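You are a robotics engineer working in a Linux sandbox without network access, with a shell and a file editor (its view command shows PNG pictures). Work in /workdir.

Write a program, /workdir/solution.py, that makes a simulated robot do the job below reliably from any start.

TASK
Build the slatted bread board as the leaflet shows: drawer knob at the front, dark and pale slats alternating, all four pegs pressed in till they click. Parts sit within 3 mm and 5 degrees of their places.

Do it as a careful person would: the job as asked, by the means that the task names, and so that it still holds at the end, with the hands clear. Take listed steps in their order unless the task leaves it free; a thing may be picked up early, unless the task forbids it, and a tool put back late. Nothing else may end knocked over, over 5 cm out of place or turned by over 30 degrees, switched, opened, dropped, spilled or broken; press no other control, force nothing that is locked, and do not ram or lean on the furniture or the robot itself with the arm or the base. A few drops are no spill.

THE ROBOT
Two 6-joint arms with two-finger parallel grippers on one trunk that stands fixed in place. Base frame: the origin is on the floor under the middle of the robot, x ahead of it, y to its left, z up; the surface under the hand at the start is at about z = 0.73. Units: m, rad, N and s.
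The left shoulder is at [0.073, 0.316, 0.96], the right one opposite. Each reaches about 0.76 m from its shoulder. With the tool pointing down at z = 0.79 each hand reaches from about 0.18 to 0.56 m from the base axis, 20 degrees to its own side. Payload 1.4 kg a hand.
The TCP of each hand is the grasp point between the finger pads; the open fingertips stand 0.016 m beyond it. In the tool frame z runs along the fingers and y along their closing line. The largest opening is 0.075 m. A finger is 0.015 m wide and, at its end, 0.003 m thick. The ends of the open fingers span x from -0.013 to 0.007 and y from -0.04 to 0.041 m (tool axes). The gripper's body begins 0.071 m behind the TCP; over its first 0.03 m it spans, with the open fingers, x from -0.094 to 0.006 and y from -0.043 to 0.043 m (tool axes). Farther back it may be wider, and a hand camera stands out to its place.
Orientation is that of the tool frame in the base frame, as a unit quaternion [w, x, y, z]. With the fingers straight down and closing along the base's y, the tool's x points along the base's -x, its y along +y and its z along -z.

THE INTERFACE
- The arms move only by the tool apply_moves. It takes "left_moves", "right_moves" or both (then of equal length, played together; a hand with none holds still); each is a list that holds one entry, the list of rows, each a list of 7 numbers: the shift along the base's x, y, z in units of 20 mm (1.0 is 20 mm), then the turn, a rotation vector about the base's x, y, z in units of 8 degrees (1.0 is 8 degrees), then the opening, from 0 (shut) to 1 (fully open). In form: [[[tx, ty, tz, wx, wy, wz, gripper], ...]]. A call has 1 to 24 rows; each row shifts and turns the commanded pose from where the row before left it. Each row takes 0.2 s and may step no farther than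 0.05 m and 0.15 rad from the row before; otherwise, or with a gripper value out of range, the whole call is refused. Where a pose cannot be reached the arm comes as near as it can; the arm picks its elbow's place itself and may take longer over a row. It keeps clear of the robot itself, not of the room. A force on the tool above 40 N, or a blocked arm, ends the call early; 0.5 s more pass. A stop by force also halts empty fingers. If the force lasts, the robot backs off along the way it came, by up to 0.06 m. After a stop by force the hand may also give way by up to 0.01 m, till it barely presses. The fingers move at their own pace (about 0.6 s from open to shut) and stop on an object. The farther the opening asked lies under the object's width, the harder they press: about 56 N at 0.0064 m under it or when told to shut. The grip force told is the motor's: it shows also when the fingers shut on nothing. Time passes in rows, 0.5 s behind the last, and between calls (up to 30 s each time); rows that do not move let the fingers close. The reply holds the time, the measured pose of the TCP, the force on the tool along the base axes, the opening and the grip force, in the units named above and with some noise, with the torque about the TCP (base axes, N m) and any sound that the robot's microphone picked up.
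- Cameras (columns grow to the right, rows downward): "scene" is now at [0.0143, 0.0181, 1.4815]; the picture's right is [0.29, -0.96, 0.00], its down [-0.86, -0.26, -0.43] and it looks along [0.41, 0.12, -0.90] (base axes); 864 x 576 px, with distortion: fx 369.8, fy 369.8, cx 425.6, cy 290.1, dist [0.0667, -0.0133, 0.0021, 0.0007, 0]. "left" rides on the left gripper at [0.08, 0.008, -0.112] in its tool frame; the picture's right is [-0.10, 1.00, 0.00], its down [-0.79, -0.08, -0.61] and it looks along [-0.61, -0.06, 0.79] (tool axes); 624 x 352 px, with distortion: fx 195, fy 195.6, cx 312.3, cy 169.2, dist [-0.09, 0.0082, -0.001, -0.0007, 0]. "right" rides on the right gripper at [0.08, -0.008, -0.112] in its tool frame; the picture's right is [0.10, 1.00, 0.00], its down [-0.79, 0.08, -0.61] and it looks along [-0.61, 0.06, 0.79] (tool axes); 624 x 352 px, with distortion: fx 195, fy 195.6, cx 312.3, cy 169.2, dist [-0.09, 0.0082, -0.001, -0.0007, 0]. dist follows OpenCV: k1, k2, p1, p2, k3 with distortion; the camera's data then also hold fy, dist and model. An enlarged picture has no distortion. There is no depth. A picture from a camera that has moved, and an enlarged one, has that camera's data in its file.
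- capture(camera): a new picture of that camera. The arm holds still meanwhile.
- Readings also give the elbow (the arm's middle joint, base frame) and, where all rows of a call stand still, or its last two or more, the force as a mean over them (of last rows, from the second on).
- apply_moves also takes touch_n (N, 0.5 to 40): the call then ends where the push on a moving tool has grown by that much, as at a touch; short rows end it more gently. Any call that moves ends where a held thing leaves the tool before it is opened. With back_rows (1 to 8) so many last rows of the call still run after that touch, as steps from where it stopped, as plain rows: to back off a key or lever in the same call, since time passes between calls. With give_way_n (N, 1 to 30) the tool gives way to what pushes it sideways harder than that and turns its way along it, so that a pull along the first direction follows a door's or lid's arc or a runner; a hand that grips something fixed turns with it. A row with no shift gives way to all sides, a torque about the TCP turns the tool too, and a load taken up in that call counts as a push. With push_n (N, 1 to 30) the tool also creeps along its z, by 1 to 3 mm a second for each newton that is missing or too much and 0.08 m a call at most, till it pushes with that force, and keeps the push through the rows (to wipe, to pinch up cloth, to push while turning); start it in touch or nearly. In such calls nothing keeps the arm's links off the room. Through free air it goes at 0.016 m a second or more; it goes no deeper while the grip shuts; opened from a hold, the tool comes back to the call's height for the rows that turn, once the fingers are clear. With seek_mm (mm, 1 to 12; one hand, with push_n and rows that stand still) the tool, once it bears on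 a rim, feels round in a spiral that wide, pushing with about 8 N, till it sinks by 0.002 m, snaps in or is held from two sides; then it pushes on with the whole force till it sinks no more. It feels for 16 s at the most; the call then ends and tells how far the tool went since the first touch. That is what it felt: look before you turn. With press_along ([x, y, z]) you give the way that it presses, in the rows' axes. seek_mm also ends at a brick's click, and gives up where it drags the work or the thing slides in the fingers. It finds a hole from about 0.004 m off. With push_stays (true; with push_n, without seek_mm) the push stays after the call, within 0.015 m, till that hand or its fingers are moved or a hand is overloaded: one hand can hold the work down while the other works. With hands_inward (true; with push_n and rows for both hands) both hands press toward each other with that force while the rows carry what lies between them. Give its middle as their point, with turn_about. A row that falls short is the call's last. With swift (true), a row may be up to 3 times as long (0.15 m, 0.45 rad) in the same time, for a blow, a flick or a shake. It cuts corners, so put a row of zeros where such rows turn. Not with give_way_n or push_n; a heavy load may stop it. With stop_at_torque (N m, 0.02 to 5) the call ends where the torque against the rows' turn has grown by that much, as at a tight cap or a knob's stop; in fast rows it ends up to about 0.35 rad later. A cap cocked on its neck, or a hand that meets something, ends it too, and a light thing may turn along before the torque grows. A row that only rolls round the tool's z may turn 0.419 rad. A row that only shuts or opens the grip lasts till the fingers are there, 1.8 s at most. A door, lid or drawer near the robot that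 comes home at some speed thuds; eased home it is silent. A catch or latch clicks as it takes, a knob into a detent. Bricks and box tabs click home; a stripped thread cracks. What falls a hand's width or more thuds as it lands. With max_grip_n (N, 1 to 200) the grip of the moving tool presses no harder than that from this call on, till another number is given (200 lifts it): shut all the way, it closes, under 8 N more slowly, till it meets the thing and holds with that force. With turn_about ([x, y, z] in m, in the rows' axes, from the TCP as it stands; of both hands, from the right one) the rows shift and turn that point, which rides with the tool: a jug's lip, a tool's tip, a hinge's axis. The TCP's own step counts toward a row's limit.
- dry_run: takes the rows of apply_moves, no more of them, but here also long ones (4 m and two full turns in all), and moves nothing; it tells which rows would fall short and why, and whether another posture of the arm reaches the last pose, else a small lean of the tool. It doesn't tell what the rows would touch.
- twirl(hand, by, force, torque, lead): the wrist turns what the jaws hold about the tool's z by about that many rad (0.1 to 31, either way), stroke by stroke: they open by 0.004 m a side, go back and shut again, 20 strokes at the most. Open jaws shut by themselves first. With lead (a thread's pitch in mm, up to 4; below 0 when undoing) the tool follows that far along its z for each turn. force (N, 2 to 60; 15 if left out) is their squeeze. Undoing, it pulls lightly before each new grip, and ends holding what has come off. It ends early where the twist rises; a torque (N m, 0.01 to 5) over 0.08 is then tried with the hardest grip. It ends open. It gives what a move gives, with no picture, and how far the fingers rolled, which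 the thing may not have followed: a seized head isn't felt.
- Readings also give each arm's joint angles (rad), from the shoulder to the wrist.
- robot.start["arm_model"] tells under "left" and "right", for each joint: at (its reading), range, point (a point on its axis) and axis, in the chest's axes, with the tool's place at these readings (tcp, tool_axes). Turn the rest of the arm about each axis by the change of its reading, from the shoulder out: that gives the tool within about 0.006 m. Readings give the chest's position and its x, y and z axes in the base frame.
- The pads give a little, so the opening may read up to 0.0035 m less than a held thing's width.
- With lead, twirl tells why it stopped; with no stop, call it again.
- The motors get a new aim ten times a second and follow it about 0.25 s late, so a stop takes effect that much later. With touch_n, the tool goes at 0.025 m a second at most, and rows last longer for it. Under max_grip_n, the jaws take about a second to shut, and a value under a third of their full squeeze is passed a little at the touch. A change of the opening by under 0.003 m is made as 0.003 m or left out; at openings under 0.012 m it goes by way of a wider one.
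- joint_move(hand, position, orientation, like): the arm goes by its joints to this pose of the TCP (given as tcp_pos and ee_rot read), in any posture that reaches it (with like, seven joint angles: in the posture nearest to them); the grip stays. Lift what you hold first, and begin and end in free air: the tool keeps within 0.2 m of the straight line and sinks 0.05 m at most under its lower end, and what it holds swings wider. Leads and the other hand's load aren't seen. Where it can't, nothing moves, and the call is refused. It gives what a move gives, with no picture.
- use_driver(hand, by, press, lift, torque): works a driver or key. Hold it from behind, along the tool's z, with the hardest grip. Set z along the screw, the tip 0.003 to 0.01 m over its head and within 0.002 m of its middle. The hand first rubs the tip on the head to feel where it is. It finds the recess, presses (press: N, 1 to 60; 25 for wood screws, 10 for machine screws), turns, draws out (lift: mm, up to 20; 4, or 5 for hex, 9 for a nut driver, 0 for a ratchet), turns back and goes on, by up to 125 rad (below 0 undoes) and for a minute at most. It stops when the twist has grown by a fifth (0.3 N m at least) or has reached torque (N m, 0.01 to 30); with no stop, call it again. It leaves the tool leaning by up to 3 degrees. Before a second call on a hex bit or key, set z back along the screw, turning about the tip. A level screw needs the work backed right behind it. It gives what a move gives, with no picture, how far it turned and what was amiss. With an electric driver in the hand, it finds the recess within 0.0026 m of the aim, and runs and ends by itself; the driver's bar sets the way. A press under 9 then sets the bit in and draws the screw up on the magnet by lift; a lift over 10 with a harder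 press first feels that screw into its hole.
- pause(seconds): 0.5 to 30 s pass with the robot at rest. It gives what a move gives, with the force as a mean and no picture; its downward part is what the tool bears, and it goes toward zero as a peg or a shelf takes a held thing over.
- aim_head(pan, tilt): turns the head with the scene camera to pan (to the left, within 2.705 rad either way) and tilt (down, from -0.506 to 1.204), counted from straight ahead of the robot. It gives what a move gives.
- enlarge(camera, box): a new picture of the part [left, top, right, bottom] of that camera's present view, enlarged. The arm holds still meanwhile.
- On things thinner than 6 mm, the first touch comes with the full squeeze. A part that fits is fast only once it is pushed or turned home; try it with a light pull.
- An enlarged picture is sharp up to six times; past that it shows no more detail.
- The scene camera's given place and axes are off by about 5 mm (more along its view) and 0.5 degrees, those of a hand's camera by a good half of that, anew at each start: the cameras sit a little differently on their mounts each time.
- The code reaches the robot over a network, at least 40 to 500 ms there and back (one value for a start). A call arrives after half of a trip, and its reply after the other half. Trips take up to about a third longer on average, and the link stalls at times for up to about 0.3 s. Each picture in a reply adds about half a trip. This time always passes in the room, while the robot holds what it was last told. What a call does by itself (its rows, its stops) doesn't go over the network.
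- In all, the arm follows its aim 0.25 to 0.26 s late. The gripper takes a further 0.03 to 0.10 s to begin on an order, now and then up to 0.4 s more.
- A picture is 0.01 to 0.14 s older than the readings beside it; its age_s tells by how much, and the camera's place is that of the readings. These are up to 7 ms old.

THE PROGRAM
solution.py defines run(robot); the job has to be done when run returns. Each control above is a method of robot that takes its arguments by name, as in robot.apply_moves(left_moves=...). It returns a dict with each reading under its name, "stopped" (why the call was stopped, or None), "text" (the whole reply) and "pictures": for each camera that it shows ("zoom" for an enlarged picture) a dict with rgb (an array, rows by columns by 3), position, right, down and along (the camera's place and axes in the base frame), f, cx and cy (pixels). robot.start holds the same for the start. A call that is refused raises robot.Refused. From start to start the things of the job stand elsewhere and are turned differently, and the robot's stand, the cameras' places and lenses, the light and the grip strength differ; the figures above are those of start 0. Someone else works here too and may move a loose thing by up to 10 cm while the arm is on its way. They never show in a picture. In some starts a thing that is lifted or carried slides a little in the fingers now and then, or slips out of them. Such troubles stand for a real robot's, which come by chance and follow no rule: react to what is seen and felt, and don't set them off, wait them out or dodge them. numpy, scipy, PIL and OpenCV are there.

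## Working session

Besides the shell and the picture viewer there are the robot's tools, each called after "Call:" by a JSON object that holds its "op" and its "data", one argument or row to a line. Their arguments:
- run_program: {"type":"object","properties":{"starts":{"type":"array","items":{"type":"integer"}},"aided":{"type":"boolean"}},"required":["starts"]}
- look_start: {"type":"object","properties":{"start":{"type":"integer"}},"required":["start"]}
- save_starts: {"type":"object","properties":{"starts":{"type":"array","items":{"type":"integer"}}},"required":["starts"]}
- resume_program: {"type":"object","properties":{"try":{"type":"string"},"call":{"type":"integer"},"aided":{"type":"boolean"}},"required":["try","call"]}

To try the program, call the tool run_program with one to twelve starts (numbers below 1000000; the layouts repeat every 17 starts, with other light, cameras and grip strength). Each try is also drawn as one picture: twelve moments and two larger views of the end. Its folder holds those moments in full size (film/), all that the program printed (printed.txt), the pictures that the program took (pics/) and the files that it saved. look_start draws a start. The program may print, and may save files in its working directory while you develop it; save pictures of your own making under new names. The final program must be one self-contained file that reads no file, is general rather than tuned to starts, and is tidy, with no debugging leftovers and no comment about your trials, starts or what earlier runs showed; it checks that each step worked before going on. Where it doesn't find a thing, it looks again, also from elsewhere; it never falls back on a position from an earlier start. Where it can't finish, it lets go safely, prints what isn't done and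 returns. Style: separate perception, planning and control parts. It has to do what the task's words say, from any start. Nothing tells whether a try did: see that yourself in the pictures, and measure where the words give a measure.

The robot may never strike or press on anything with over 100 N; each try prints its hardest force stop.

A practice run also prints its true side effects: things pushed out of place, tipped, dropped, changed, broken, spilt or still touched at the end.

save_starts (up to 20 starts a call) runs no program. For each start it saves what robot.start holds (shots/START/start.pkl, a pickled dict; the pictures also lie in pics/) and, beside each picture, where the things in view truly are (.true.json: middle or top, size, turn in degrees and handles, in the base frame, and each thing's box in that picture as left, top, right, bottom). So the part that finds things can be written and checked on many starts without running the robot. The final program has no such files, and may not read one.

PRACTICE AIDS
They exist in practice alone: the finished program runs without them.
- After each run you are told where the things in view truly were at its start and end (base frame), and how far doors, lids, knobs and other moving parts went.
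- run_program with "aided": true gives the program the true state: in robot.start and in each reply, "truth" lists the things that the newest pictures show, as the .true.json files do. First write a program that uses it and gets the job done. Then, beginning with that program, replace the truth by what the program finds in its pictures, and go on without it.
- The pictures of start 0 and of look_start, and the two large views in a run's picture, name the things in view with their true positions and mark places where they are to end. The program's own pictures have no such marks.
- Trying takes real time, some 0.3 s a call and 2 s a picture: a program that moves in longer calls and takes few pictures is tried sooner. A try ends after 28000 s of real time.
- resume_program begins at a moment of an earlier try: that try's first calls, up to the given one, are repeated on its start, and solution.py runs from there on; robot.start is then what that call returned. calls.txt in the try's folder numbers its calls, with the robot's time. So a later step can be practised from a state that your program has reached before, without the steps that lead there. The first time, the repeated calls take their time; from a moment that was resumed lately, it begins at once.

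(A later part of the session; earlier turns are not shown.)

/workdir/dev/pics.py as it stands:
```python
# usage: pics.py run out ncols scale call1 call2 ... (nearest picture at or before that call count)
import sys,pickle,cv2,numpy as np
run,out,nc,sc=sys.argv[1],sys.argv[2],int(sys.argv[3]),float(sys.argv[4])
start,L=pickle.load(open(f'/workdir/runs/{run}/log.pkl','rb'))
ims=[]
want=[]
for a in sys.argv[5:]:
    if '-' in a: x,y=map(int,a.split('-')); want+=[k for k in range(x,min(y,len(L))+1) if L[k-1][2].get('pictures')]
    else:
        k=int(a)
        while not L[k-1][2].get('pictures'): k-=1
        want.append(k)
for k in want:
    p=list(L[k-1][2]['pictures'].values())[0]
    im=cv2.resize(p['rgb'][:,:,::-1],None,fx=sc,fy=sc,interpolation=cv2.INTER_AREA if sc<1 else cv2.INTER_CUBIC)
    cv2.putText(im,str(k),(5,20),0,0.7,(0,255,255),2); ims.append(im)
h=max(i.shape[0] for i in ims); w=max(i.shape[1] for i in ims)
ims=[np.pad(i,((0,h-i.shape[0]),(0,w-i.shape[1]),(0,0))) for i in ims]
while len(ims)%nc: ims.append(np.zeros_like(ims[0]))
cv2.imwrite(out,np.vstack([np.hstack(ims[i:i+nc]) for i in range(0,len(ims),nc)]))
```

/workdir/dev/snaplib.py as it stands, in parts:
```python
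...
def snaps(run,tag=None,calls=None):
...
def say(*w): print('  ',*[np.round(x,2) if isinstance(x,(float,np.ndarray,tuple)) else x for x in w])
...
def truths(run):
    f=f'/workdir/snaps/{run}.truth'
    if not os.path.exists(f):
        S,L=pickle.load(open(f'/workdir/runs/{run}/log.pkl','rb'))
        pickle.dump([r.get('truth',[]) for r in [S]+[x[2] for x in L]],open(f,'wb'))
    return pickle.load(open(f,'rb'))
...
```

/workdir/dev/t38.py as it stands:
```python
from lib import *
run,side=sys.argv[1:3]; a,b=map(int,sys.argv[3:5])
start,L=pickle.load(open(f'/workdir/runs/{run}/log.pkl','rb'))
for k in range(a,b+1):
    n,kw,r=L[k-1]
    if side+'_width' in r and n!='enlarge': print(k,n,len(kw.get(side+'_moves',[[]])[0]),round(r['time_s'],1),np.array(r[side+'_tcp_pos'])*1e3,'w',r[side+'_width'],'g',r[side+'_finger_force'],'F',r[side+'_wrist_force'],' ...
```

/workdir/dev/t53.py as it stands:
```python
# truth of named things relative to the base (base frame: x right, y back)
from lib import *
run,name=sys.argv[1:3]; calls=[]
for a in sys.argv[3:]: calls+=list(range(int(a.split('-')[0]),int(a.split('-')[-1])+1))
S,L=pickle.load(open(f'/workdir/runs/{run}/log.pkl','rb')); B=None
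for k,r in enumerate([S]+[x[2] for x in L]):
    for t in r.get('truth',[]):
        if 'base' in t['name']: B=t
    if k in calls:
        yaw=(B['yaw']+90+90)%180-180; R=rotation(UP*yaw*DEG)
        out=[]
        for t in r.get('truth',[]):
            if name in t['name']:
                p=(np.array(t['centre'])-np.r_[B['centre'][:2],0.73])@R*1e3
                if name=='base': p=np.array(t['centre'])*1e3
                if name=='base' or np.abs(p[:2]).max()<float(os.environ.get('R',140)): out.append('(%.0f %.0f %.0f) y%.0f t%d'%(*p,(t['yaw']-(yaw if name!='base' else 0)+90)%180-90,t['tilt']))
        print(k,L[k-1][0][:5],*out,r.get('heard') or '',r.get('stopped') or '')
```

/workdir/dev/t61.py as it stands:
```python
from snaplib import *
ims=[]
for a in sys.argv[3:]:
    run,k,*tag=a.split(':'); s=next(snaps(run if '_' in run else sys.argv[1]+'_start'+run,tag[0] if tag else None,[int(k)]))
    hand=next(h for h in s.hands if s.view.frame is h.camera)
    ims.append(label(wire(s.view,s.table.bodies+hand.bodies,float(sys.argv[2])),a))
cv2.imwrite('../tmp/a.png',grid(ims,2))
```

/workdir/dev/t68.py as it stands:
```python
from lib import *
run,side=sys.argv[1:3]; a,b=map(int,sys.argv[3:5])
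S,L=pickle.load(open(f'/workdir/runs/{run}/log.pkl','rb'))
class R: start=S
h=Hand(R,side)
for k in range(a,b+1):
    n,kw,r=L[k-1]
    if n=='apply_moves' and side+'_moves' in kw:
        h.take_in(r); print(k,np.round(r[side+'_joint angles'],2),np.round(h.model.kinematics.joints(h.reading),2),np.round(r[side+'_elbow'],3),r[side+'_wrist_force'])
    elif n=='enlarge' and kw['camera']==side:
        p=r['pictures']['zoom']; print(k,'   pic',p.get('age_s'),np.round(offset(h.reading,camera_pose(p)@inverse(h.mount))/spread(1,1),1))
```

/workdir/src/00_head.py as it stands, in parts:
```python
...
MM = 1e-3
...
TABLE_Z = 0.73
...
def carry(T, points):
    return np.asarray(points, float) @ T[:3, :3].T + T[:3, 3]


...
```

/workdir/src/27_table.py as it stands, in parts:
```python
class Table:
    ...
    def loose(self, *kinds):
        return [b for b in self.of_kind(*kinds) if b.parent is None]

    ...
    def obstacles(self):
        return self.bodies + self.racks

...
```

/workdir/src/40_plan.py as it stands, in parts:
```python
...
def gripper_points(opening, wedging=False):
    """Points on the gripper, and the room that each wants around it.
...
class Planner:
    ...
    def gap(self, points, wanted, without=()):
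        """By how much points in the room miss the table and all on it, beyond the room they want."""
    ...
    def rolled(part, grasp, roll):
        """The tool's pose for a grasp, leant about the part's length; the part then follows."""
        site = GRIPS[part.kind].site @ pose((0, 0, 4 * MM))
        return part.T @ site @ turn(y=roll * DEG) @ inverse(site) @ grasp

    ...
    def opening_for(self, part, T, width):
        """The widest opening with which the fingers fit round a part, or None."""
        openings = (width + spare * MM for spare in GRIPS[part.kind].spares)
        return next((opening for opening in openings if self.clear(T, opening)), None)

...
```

```bash
cd /workdir/dev && python t68.py 012_start35 left 341 354; python t68.py 012_start44 left 260 276; python - <<'E'
from lib import *
S,L=pickle.load(open('/workdir/runs/012_start44/log.pkl','rb'))
print(np.round(S['arm_model']['left']['range'],2).tolist())
for k in (266,269,270,273,274,275):
    n,kw,r=L[k-1]; print(k,np.round(np.array(kw['left_moves'][0]).sum(0)*[20,20,20,8,8,8,0],1),r['text'][-200:].split('\n')[-1])
E
```

```text
341 [ 0.59  0.67  0.    1.68  0.47  1.66 -0.99] [-0.59  0.67  1.44  0.72 -0.08  0.99] [0.21 0.2  1.17] [0.5, -0.3, -0.3]
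342 [ 0.59  0.68  0.    1.68  0.48  1.66 -0.99] [-0.59  0.68  1.44  0.72 -0.09  0.99] [0.21 0.2  1.17] [-3.0, 3.2, 0.0]
343 [ 0.59  0.68  0.    1.68  0.48  1.66 -0.99] [-0.59  0.68  1.44  0.71 -0.09  0.99] [0.21 0.2  1.17] [-0.6, 0.5, -0.8]
344 [ 0.54  0.9   0.    1.3   0.87  1.53 -1.02] [-0.54  0.89  1.06  1.11  0.04  1.02] [0.25 0.18 1.12] [-4.1, 1.5, 4.4]
345 [ 0.54  0.9   0.    1.29  0.88  1.52 -1.02] [-0.54  0.9   1.05  1.12  0.04  1.02] [0.26 0.18 1.12] [0.9, -1.3, 9.7]
346    pic 0.028 [-0.7  0.3  0.1 -0.  -0.  -0. ]
347 [ 0.54  0.88  0.    1.26  0.94  1.52 -1.03] [-0.54  0.87  1.03  1.18  0.04  1.03] [0.25 0.19 1.13] [0.4, -0.1, -1.3]
348 [ 0.48  1.18  0.    0.68  1.4   1.37 -1.12] [-0.48  1.18  0.44  1.65  0.2   1.12] [0.29 0.18 1.06] [-5.4, 1.8, -0.6]
349    pic 0.031 [-0.8  0.1  0.3  0.1  0.1  0. ]
351 [ 0.48  1.25  0.    0.57  1.38  1.4  -1.07] [-0.49  1.25  0.33  1.61  0.17  1.07] [0.3  0.17 1.04] [-10.6, 3.9, 2.8]
352 [ 0.48  1.16  0.    0.73  1.31  1.39 -1.08] [-0.48  1.16  0.49  1.56  0.18  1.08] [0.29 0.18 1.06] [1.0, -0.6, 1.0]
353 [ 0.48  1.14  0.    0.63  1.4   1.39 -1.08] [-0.48  1.14  0.39  1.64  0.18  1.08] [0.29 0.18 1.07] [-5.2, 2.1, -0.6]
354 [0.91 0.9  0.   1.33 0.8  1.42 0.9 ] [-0.91  0.9   1.09  1.04  0.15 -0.9 ] [0.2  0.12 1.12] [-0.9, 1.3, 1.2]
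260 [ 0.78  0.72  0.    1.61  0.55  1.76 -0.8 ] [-0.78  0.72  1.37  0.79 -0.19  0.8 ] [0.2  0.16 1.16] [-0.3, 0.3, -0.3]
261 [ 0.78  0.72  0.    1.61  0.55  1.76 -0.8 ] [-0.78  0.72  1.37  0.79 -0.19  0.8 ] [0.2  0.16 1.16] [-0.2, -0.9, 0.8]
262 [ 0.71  0.91  0.    1.29  0.89  1.58 -0.86] [-0.71  0.9   1.05  1.13 -0.01  0.86] [0.23 0.15 1.12] [-2.4, 1.2, 3.1]
263 [ 0.71  0.92  0.    1.27  0.9   1.58 -0.86] [-0.71  0.92  1.03  1.14 -0.01  0.86] [0.23 0.15 1.12] [-3.2, 2.4, 10.9]
264    pic 0.099 [ 0.9 -0.1  0.2  0.1  0.2  0. ]
265 [ 0.71  0.9   0.    1.24  0.96  1.58 -0.86] [-0.71  0.9   1.    1.2  -0.01  0.86] [0.23 0.15 1.12] [-0.1, 0.8, -0.8]
266 [ 0.64  1.16  0.    0.73  1.41  1.4  -0.96] [-0.64  1.16  0.49  1.65  0.17  0.96] [0.27 0.14 1.07] [-3.3, 2.5, 0.5]
267    pic 0.104 [ 1.2  0.7  0.1  0.  -0.1 -0.1]
269 [ 0.65  1.23  0.    0.64  1.45  1.42 -0.96] [-0.65  1.23  0.4   1.69  0.14  0.96] [0.27 0.14 1.05] [-0.7, 0.5, -0.5]
270 [ 0.65  1.24  0.    0.62  1.45  1.43 -0.96] [-0.66  1.24  0.37  1.69  0.14  0.96] [0.27 0.14 1.05] [-3.2, 3.1, -0.1]
271    pic 0.083 [ 0.7  0.4 -0.2 -0.  -0.  -0.1]
273 [ 0.66  1.28  0.    0.54  1.44  1.44 -0.93] [-0.66  1.28  0.3   1.68  0.13  0.93] [0.28 0.13 1.04] [3.7, -2.3, 2.6]
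274 [ 0.66  1.29  0.    0.52  1.43  1.45 -0.92] [-0.66  1.29  0.28  1.67  0.12  0.92] [0.28 0.13 1.03] [-5.6, 4.5, 0.9]
275 [ 0.66  1.27  0.    0.51  1.43  1.44 -0.94] [-0.66  1.26  0.28  1.66  0.13  0.94] [0.28 0.13 1.04] [3.5, -2.4, -3.1]
276 [0.07 0.61 0.   1.88 0.73 1.48 0.04] [-0.07  0.61  1.64  0.97  0.09 -0.04] [0.23 0.29 1.18] [0.9, 0.8, -0.1]
[[-2.58, 3.02], [-1.54, 2.06], [0.0, 0.0], [0.03, 3.05], [-1.54, 1.54], [0.03, 3.11], [-2.06, 2.06]]
266 [ 2.   0.1  5.4 -2.1 15.8 -1.   0. ] head pan, tilt: [0.15, 1.098]
269 [ -1.6  -0.9 -10.3   2.8   0.8  -1.3   0. ] head pan, tilt: [0.15, 1.098]
270 [-1.2  0.3  0.3  0.3  0.3  0.   0. ] head pan, tilt: [0.15, 1.098]
273 [-3.8 -0.1 -1.9  1.2  1.2 -0.1  0. ] head pan, tilt: [0.15, 1.098]
274 [11.3 -7.3 -2.4 -1.4 -3.1  0.9  0. ] head pan, tilt: [0.15, 1.098]
275 [-0.2  0.7 34.9  0.  -0.  -0.   0. ] head pan, tilt: [0.15, 1.098]
```

```bash
cd /workdir/dev && cat t60.py | head -30; python t60.py 012_start34 012_start35 012_start36 012_start38 012_start44 012_start50 2>&1 | cut -c1-220
```

```text
from lib import *
import re
for run in sys.argv[1:]:
    S,L=pickle.load(open(f'/workdir/runs/{run}/log.pkl','rb')); last=-9
    chest=pose(S["chest position"],np.array(S["chest axes"]).T)
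    for i,(n,kw,r) in enumerate(L):
        t=[l for l in r['text'].split('truth')[0].split('\n') if 'reach' in l]
        if t:
            side='left' if 'left_moves' in kw else 'right'; k=Kinematics(S['arm_model'][side],chest)
            T=pose(r[side+'_tcp_pos'],from_quaternion(r[side+'_ee_rot'])); q=k.joints(T)
            print(run[9:],i+1,side[0],len(kw[side+'_moves'][0]),'tcp',(T[:3,3]*1e3).round(),'cam',(carry(T,(0.09,0,-0.115))*1e3).round(),q,'stop %.2f'%np.minimum(q-k.low,k.high-q).min(),'trunk %.0f'%(1e3*off_the_trunk(carry(T,gripper_points(0.02)[0]))),re.sub(r'.*\((row.*)\)',r'\1',t[0])[:110])
    del S,L
print(k.low,k.high)
34 108 l 1 tcp [454. 255. 764.] cam [348. 254. 865.] [-0.11  0.75  1.44  0.82 -0.03 -0.11] stop 0.96 trunk 214 row 1: the arm can't take that pose from this posture; short by 0.0 m and 0.052 rad
34 131 l 1 tcp [448. 255. 762.] cam [344. 252. 865.] [-0.11  0.75  1.45  0.82 -0.03 -0.13] stop 0.96 trunk 211 row 1: the arm can't take that pose from this posture; short by 0.0 m and 0.052 rad
35 616 l 3 tcp [302. 144. 838.] cam [191.  50. 846.] [-0.91  0.21  2.07  0.86 -0.85 -1.64] stop 0.23 trunk -2 row 1: the arm would meet the robot's body; short by 0.003 m and 0.0 rad
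36 352 l 24 tcp [409.  40. 794.] cam [444. 124. 908.] [-0.67  1.27  0.36  1.78  0.14  0.93] stop 0.00 trunk 218 row 11: joint 4 at its end (1 is at the shoulder); short by 0.004 m and 0.0 rad
36 354 l 4 tcp [409.  40. 796.] cam [444. 125. 910.] [-0.67  1.26  0.37  1.77  0.14  0.93] stop 0.01 trunk 218 row 2: joint 4 at its end (1 is at the shoulder); short by 0.009 m and 0.0 rad
36 512 l 4 tcp [250. 240. 789.] cam [254. 232. 935.] [ 0.4   0.2   2.68  0.2   0.6  -1.66] stop 0.13 trunk 20 row 2: the arm would meet the robot's body; short by 0.007 m and 0.0 rad
36 515 l 24 tcp [250. 239. 826.] cam [254. 232. 971.] [ 0.4  -0.07  2.64  0.51  0.61 -1.66] stop 0.17 trunk 22 row 1: the arm would meet the robot's body; short by 0.01 m and 0.0 rad
36 523 l 24 tcp [250. 237. 842.] cam [255. 230. 988.] [ 0.39 -0.17  2.61  0.65  0.6  -1.68] stop 0.20 trunk 29 row 23: the arm would meet the robot's body; short by 0.026 m and 0.0 rad
36 531 l 24 tcp [247. 236. 866.] cam [ 251.  228. 1012.] [ 0.39 -0.33  2.58  0.83  0.6  -1.68] stop 0.24 trunk 25 row 22: the arm would meet the robot's body; short by 0.015 m and 0.0 rad
38 201 l 3 tcp [473. 159. 811.] cam [506.  61. 913.] [-0.23  1.12  0.6   1.77 -0.   -1.77] stop 0.01 trunk 313 row 2: joint 4 at its end (1 is at the shoulder); short by 0.005 m and 0.035 rad
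38 203 l 4 tcp [471. 159. 816.] cam [505.  60. 918.] [-0.23  1.1   0.61  1.78 -0.   -1.77] stop -0.00 trunk 312 row 2: joint 4 at its end (1 is at the shoulder); short by 0.012 m and 0.0 rad
44 275 l 4 tcp [449.  15. 806.] cam [465. 112. 914.] [-0.66  1.26  0.28  1.66  0.13  0.94] stop 0.11 trunk 244 row 3: joint 4 at its end (1 is at the shoulder); short by 0.011 m and 0.0 rad
50 571 l 1 tcp [297. 204. 840.] cam [186. 109. 844.] [-0.79  0.07  2.24  0.77 -0.88 -1.46] stop 0.36 trunk 17 row 1: the arm would meet the robot's body; short by 0.004 m and 0.0 rad
50 573 l 4 tcp [297. 204. 841.] cam [187. 109. 844.] [-0.79  0.07  2.23  0.77 -0.88 -1.46] stop 0.36 trunk 18 row 1: the arm would meet the robot's body; short by 0.004 m and 0.0 rad
[-1.15 -1.54 -0.21 -1.3  -1.54 -2.06] [2.58 2.06 2.81 1.78 1.54 2.06]
```

```bash
cd /workdir/dev && show(){ awk -v a=$2 -v b=$3 '$1>=a && $1<=b' ../runs/012_start$1/notes.txt | cut -c1-130 | sed 's/  */ /g' | grep -vE "second|seen base|depth|check drawer"; }; show 35 611 760 | head -100; python t53.py 012_start35 keeper 614-620 640 660 678 709 727 | cut -c1-100
```

```text
611 846 seen keeper 0.92 0.92 [-0.3 0.3 -0. 0. -0. -0.3]
611 846 held 0.82 [45 0] [ 0.1 -0.1 0.1 -0. -0.1 -0. ]
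611 846 peck [0. 0. 0.] hole [0.6 0.4] peg [0.9 0.7] -0.49 ray [7.1 5.4]
614 852 felt [ 4.6 3.5 18.2]
615 852 gate 14.00 [ 4.2 3. 19. ]
616 853 REACH
616 853 SETBACK a pose was out of reach
621 858 seen holder 0.97 0.97 [-0. 0.5 0. 0. 0. 0. ]
621 858 held 0.96 [26 0] [ 0.1 -0.1 0.4 -0.2 -0.2 0. ]
625 861 seen holder 0.74 0.74 [-0.2 -0.1 0. 0. -0. -0. ]
625 861 held 0.92 [49 0] [-0.1 0.1 0.3 0. 1. 0. ]
628 864 aimed [ 0.1 0.1 -0.4]
629 868 felt [ 5.7 6.5 17.5]
630 868 gate 14.20 [ 5.3 6.5 18.6]
634 872 seen holder 1.00 1.00 [ 0.2 -0.1 0. 0. 0. 0. ]
634 872 held 0.88 [25 0] [-0. -0.2 0.4 -0.3 0.1 -0.1]
637 874 seen holder 0.68 0.67 [-0.3 -0.1 0. 0. 0. 0. ]
637 874 held 0.85 [60 0] [ 0.1 0.2 -0.3 -0. 0.9 0. ]
638 876 aimed [-0.3 -0.4 -0.6]
639 880 felt [-0.2 0.5 11. ]
640 880 gate 14.50 [-1.6 -1.3 10.6]
647 885 board 0.88 [-0.3 -0.3 -0. 0. -0. 0.2]
647 885 check keeper 0.72 [ 0.4 -0.1 0.3]
647 885 check keeper 0.92 [ 1.7 -1.1 0.8]
647 885 gone peg [ 0.2 61. ] 0 [348.7 263.3 769. ]
647 885 found peg [358.8 228.8 744. ] -78.27 [ 0.2 -57.1 4.7]
647 885 SLIDE left keeper [ 2.2 -0.7 -0. 0. -0. 0.9]
649 893 seen keeper 0.80 0.80 [-0.1 -0.1 -0. -0. 0. -0. ]
651 895 seen keeper 0.88 0.88 [ 0. -0. -0. 0. 0. -0.1]
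653 898 shut 23.00 [-0.4 -0.2 -0.3 -0.2 0.3 -0. ]
654 899 slid [ 1.5 -0.1 -0.8 -0. -0.2 0.5] [-0.4 0.1 -3. ] [-0.1 -0.3 -0. ]
655 899 slid [ 0.5 -0.4 -0.9 -0.2 -0.1 0.2] [-0.3 1.9 -3. ] [ 0.2 -0.3 -0.6]
660 906 board 0.82 [ 0.6 -0. -0. 0. -0. -0.1]
660 906 check keeper 0.67 [-0.4 0.1 0. ]
660 906 check keeper 0.70 [1.4 0. 0.7]
660 906 SETBACK a part isn't in its place
664 906 board 0.88 [-0.3 0.1 -0. 0. -0. 0. ]
664 906 check keeper 0.72 [0. 0. 0.]
664 906 SLIDE left keeper [ 2.1 -0.3 0. -0.1 0. 0.8]
666 914 seen keeper 0.87 0.87 [-0.2 0.1 0. -0. 0. 0.1]
668 916 seen keeper 0.88 0.88 [-0.8 0.2 0. -0. 0. 0. ]
670 918 shut 23.00 [-0.1 -0.2 0.6 0.2 0.3 0.2]
671 919 slid [ 0.7 0.2 -0.8 -0.1 -0.1 0.7] [-0. 0.2 -3. ] [ 0.3 -0.3 0.2]
672 920 slid [ 0.6 -0.2 -0.6 0.1 0. 0.4] [-0.3 1.3 -3. ] [ 0.4 -0.4 -0.5]
673 921 slid [ 0.1 0.1 -0.3 0.1 -0.1 0.4] [-0.2 2.2 -3. ] [ 0.4 -0.3 -0.9]
678 928 board 0.81 [-0.2 -0.1 -0. 0. 0. 0.1]
678 928 check keeper 0.68 [ 0.6 -0.2 0. ]
678 928 check keeper 0.72 [1.8 0.1 0.9]
678 928 SETBACK a part isn't in its place
682 928 board 0.88 [-0.3 0.1 -0. 0. -0. 0. ]
682 928 check keeper 0.73 [ 0. 0. -0.]
682 928 SLIDE drawer [ 2.1 0.1 -0. -0. -0. -0.1]
684 937 seen drawer 0.96 0.95 [-0.4 0.3 0. -0. -0. 0.4]
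686 939 seen drawer 0.86 0.86 [-0.3 0.1 0. -0. -0. 0. ]
688 942 shut 8.60 [-0.2 0.4 0.5 0.1 -0. -0.3]
689 943 slid [ 1.3 0.4 -0.3 0.1 0.1 0. ] [-0.2 0. -3. ] [ 0. -0. -0.2]
690 944 slid [ 0.6 0.8 0.3 0.4 -0.3 0. ] [-0.5 1.4 -3. ] [-0.1 0. -0.3]
695 952 board 0.82 [ 0.4 -0.1 -0. 0. 0. -0. ]
695 952 check keeper 0.67 [-0. 0.1 -0. ]
695 952 SLIDE left keeper [ 1.7 0.3 0. -0.1 0. 1.3]
697 957 seen keeper 0.87 0.87 [-0.1 0.2 0. 0. 0. -0. ]
699 959 seen keeper 0.87 0.87 [-0.3 -0. 0. -0. 0. 0. ]
701 962 shut 23.00 [ 0.7 -0.3 -0.2 0.1 0.2 0.1]
702 962 slid [ 1. 0.5 -0.3 0.3 -0.3 0.9] [ 0.6 0.1 -3. ] [-0. -0.1 0.1]
703 963 slid [ 0.7 0.3 -0.6 -0.1 -0.1 0.3] [ 0.2 1.5 -3. ] [ 0.3 0.2 -0.8]
704 964 slid [-0.3 0.1 -0.6 -0.1 -0.1 0.5] [-0.1 2.3 -3. ] [ 0.4 0.2 -1.1]
709 971 board 0.82 [ 0.4 0. -0. -0. -0. -0. ]
709 971 check keeper 0.69 [-0.7 0.2 0. ]
709 971 check keeper 0.71 [ 2. -0.4 0.6]
709 971 SETBACK a part isn't in its place
713 971 board 0.88 [-0.3 0.1 -0. 0. -0. 0. ]
713 971 check keeper 0.74 [ 0. 0.1 -0. ]
713 971 SLIDE left keeper [ 1.9 -0.2 0. -0.2 0. 1. ]
715 978 seen keeper 0.85 0.85 [-0.1 -0.1 0. 0. 0. 0. ]
717 980 seen keeper 0.87 0.87 [-0.8 0.4 0. -0. 0. 0.2]
719 983 shut 23.00 [ 0.3 0.8 -0.9 -0.3 -0.1 0.3]
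720 984 slid [ 1. 0. -0.5 -0.3 -0.1 1.2] [ 0.2 -0.4 -3. ] [-0.2 0.1 0.2]
721 984 slid [ 1.1 0. -0.2 0.2 -0.6 0.7] [ 0.1 1.3 -3. ] [-0.1 -0.2 -1. ]
722 985 slid [-0.2 -0.1 -0.6 -0.1 -0.1 -0.4] [ 0.1 2.7 -3. ] [ 0.5 -0.1 -1.7]
727 992 board 0.82 [ 0.1 -0.1 -0. 0. -0. -0. ]
727 992 check keeper 0.71 [ 0.3 -0. 0.1]
727 992 check keeper 0.83 [ 0.5 -0.2 0.1]
727 992 MOVE front left peg left 4.57 0 False w 16.00 p 50.00
729 997 seen peg 1.00 1.00 [ 0.2 0. -0.1 0. -0.5 0. ]
731 999 seen peg 0.96 0.96 [-0.2 0. 0.2 0. -0.3 0. ]
733 1002 SETBACK something holds the left hand back
740 1008 board 0.87 [-0.2 0.1 -0. 0. -0. -0.1]
740 1008 check keeper 0.76 [-0. 0.2 0.1]
740 1008 check keeper 0.95 [ 0.1 -0. 0.1]
740 1008 gone peg [ 0.5 101. ] 0 [354.3 231.3 743.7]
740 1008 found peg [358.7 229.3 744.1] -77.60 [ 0.2 -57.1 4.8]
740 1008 MOVE front left peg left 6.55 0 False w 16.00 p 50.00
742 1015 seen peg 0.53 0.47 [-3.3 -0. -1. 0. 6.4 -0. ]
744 1017 seen peg 0.48 0.48 [-0.4 -0. -0. 0. -0.5 0. ]
745 1019 STOP stopped in row 3 (left hand): the force on the tool passed its limit at 58 N (the readings
745 1019 SETBACK stopped in row 3 (left hand): the force on the tool passed its limit at 58 N (the readings are from after the sto
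752 1025 board 0.88 [ 0.2 0. -0. -0. -0. 0.1]
752 1025 check keeper 0.76 [-0.3 -0.1 -0.1]
752 1025 check keeper 0.96 [-0.2 0.1 -0. ]
752 1025 gone peg [ 0.5 100. ] 0 [352.7 230.8 743.6]
614 apply (88 -1 52) y0 t0 (-87 1 52) y0 t0  
615 enlar (88 -1 52) y0 t0 (-87 1 52) y0 t0  
616 apply (88 -1 52) y0 t0 (-87 1 52) y0 t0  
617 apply (88 -1 52) y0 t0 (-87 1 52) y0 t0  
618 apply (88 -1 52) y0 t0 (-85 0 68) y1 t8  
619 apply (88 -1 52) y0 t0 (-86 -0 52) y1 t0  
620 enlar (88 -1 52) y0 t0 (-86 -0 52) y1 t0  
640 enlar (88 -1 52) y0 t0 (-86 -0 52) y1 t0  
660 enlar (88 -1 52) y0 t0 (-86 1 52) y0 t0  
678 enlar (88 -1 52) y0 t0 (-87 1 52) y1 t0  
709 enlar (88 -1 52) y0 t0 (-86 1 52) y1 t0  
727 enlar (88 -1 52) y0 t0 (-88 1 52) y-1 t0  
```

```bash
cd /workdir/dev && python pics.py 012_start35 ../tmp/a.png 3 0.85 611 619 621 628 660 731 744 746 757
```

```text
(no output)
```

View /workdir/tmp/a.png

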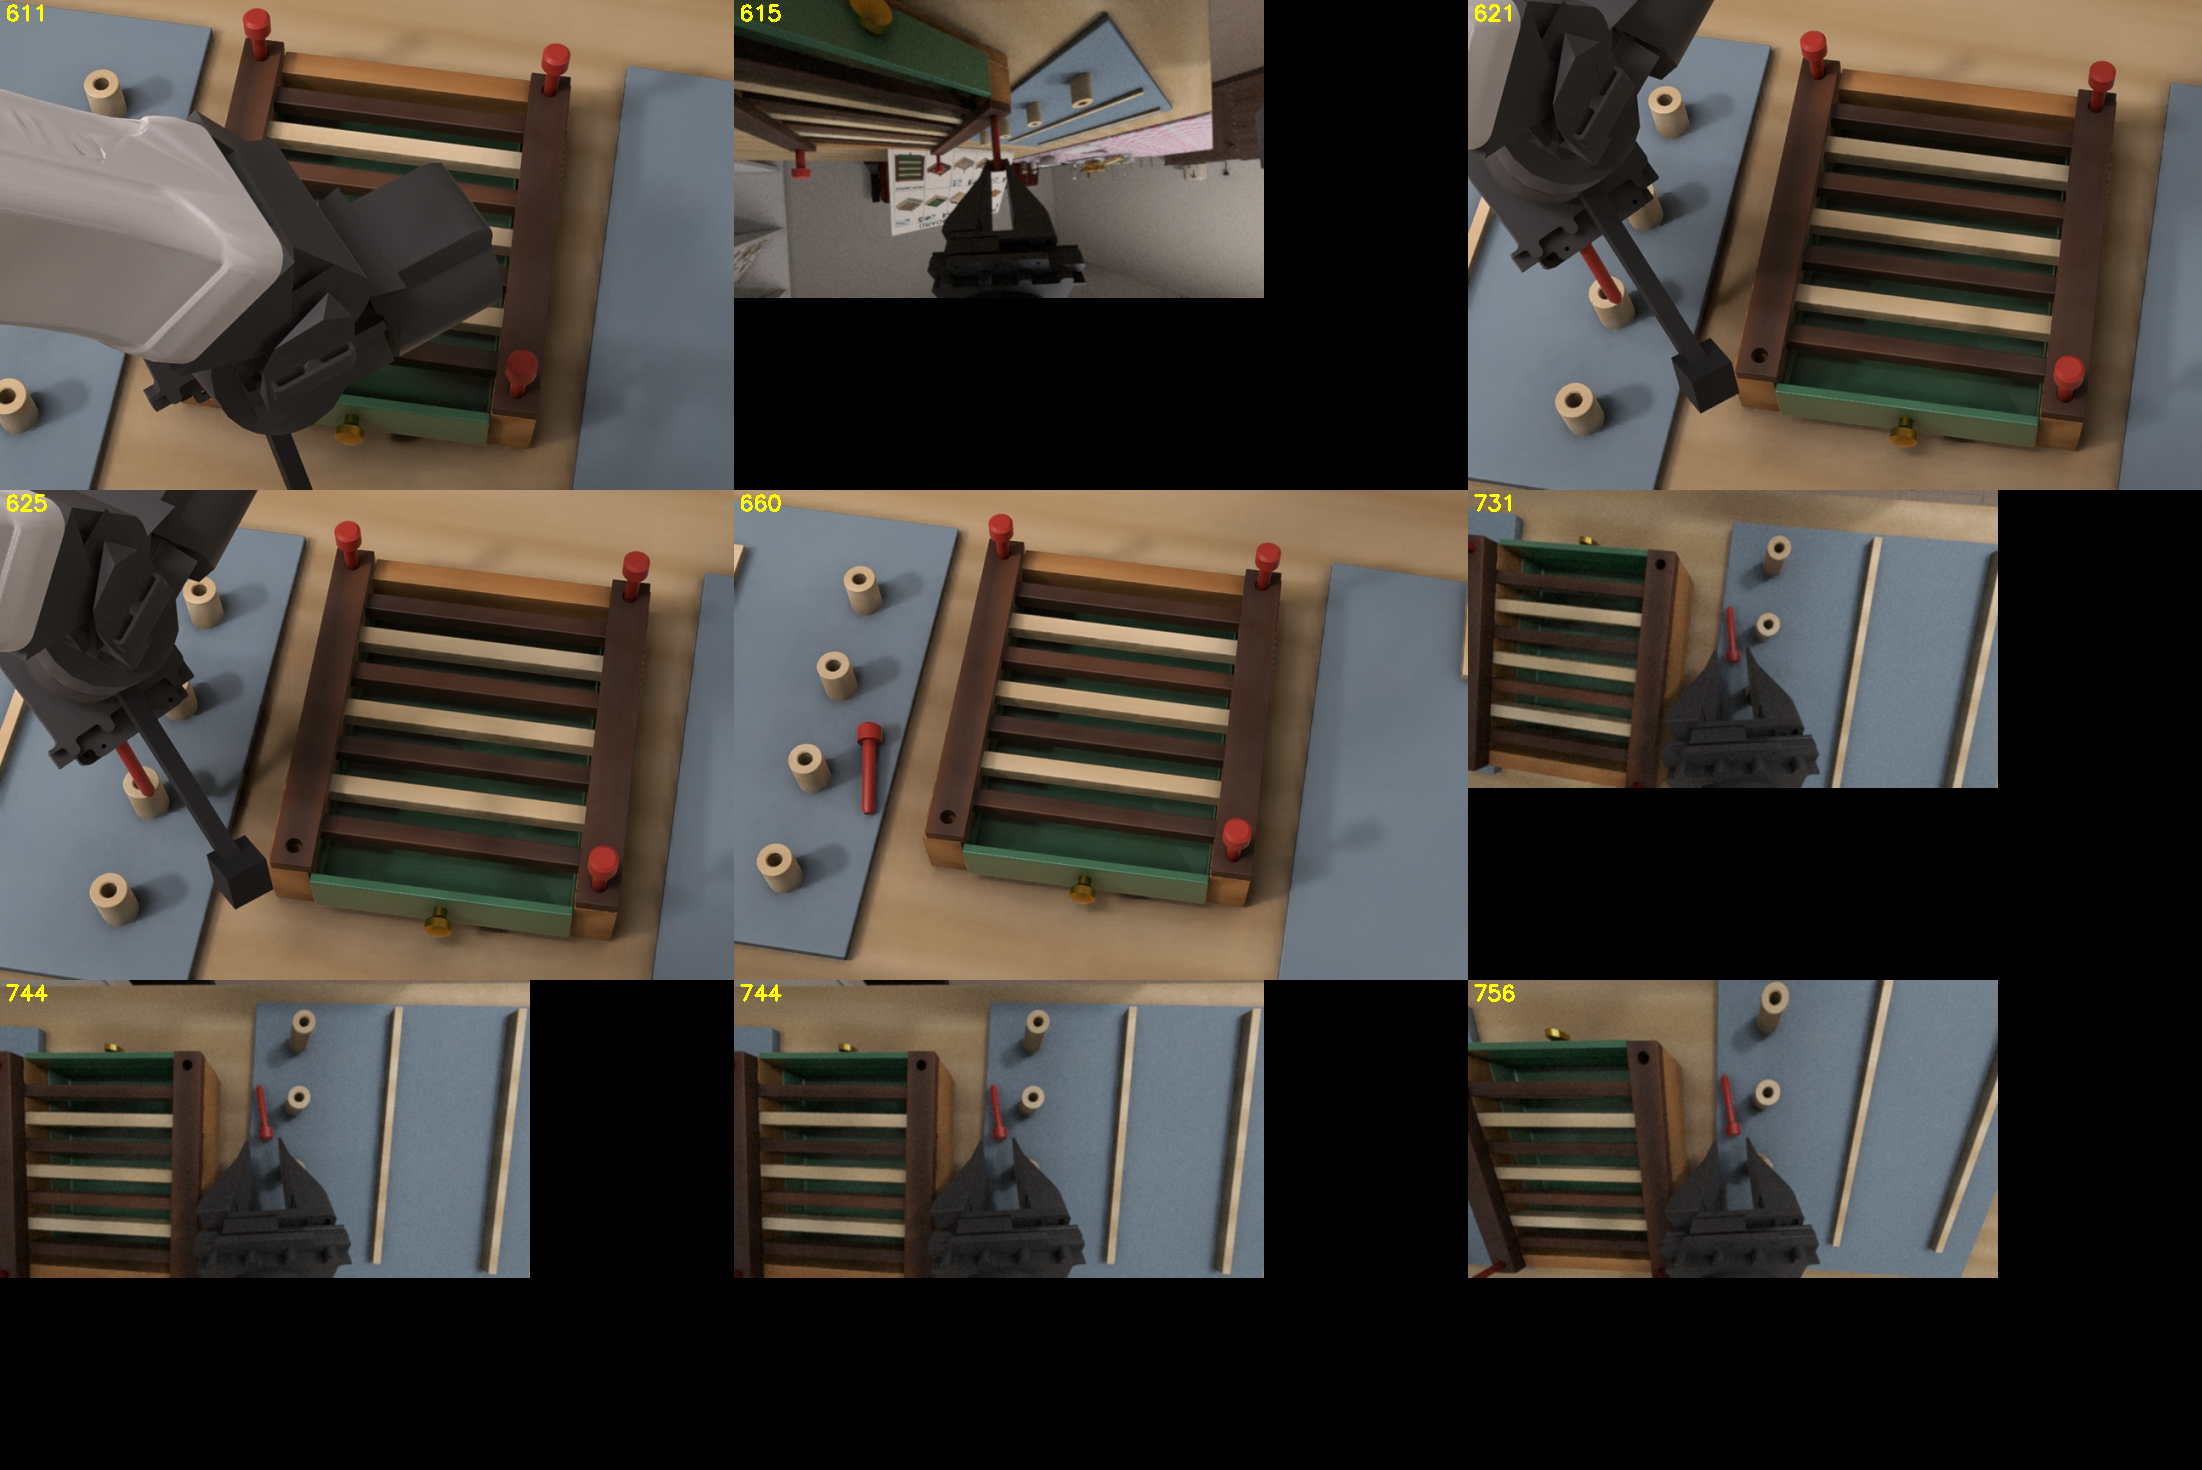

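```bash
cd /workdir/dev && cat > t72.py <<'E'
from snaplib import *
run='012_start35'
for s in snaps(run,'grip',[727,740]):
    m=s.args[0]; T=s.planner.rolled(m.part,m.grasp,m.roll); op=s.planner.opening_for(m.part,T,m.width)
    say(s.k,'opening',op,[ (b.kind,np.round(b.centre*1e3)) for b in s.table.loose('holder','peg')])
    pts,w=gripper_points(op or m.width+6*MM,op is None); P=carry(T,pts)
    for b in s.table.obstacles():
        g=s.planner.gap(P,0,[x for x in s.table.obstacles() if x is not b])
        if g<8*MM and b.kind!='mat': say(b.kind,np.round(b.centre*1e3),g/MM)
    say('table',(P[:,2].min()-TABLE_Z)/MM)
    say([(t['name'],np.round(np.array(t['centre'])*1e3)) for t in truths(run)[s.k+5] if 'hold' in t['name'] or 'peg' in t['name']])
E
python t72.py; python t38.py 012_start35 left 728 747 | cut -c1-150; python t61.py 012 1.5 35:731:find_part 35:744:find_part 35:637:find_load 35:640
```

```text
   727 opening 0.03 [('peg', array([359., 229., 744.]))]
   peg [359. 229. 744.] 5.92
   table 11.29
   [('locking peg', array([514., -13., 793.])), ('locking peg', array([512., 162., 792.]))]
   740 opening 0.03 [('peg', array([359., 229., 744.]))]
   peg [359. 229. 744.] 5.92
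   table 11.26
   [('locking peg', array([514., -13., 793.])), ('locking peg', array([512., 162., 792.]))]
728 apply_moves 16 997.1 [390.8 229.2 791.4] w 0.0279 g 0.0 F [-2.8, -0.1, 0.2] T [0.05, 0.0, -0.01]  
730 apply_moves 4 999.3 [387.  229.2 770.8] w 0.0279 g 0.0 F [3.6, 0.9, 5.6] T [0.16, -0.14, -0.07]  
732 apply_moves 3 1001.1 [379.9 229.1 768.3] w 0.0281 g 0.4 F [-3.9, 1.7, 26.0] T [0.62, -1.7, -0.16]  
733 apply_moves 2 1002.2 [376.7 229.  767.2] w 0.0277 g 0.0 F [8.0, -0.1, 21.5] T [0.55, -0.52, -0.29]  
734 apply_moves 2 1003.2 [373.5 228.1 770.4] w 0.0277 g 0.0 F [5.8, -0.3, 13.6] T [0.32, -0.32, -0.15]  
735 apply_moves 4 1004.6 [381.4 228.3 788.4] w 0.0279 g 0.0 F [-0.3, 1.1, -1.0] T [-0.01, -0.02, -0.03]  
736 apply_moves 16 1008.5 [ 304.   417.4 1149.1] w 0.0279 g 0.2 F [0.1, -0.5, -1.9] T [0.0, 0.01, 0.03]  
741 apply_moves 16 1015.2 [391.5 231.5 786.7] w 0.0279 g 0.0 F [-2.8, 0.2, 0.7] T [0.01, -0.02, -0.02]  
743 apply_moves 4 1017.2 [384.2 226.3 771.3] w 0.0281 g 0.8 F [-3.8, 2.9, 17.3] T [0.33, -1.03, 0.06]  
745 apply_moves 3 1019.0 [387.  225.8 772.2] w 0.0279 g 0.2 F [1.3, 0.5, 8.6] T [0.22, -0.57, -0.04] stopped in row 3 (left hand): the force on the to
746 apply_moves 1 1019.8 [387.  225.8 772.2] w 0.0279 g 0.5 F [-0.8, 0.4, 7.7] T [0.18, -0.57, 0.01]  
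747 apply_moves 4 1021.2 [396.3 225.7 792.6] w 0.0279 g 0.1 F [1.5, -0.1, -1.2] T [-0.03, -0.3, 0.04]  
```

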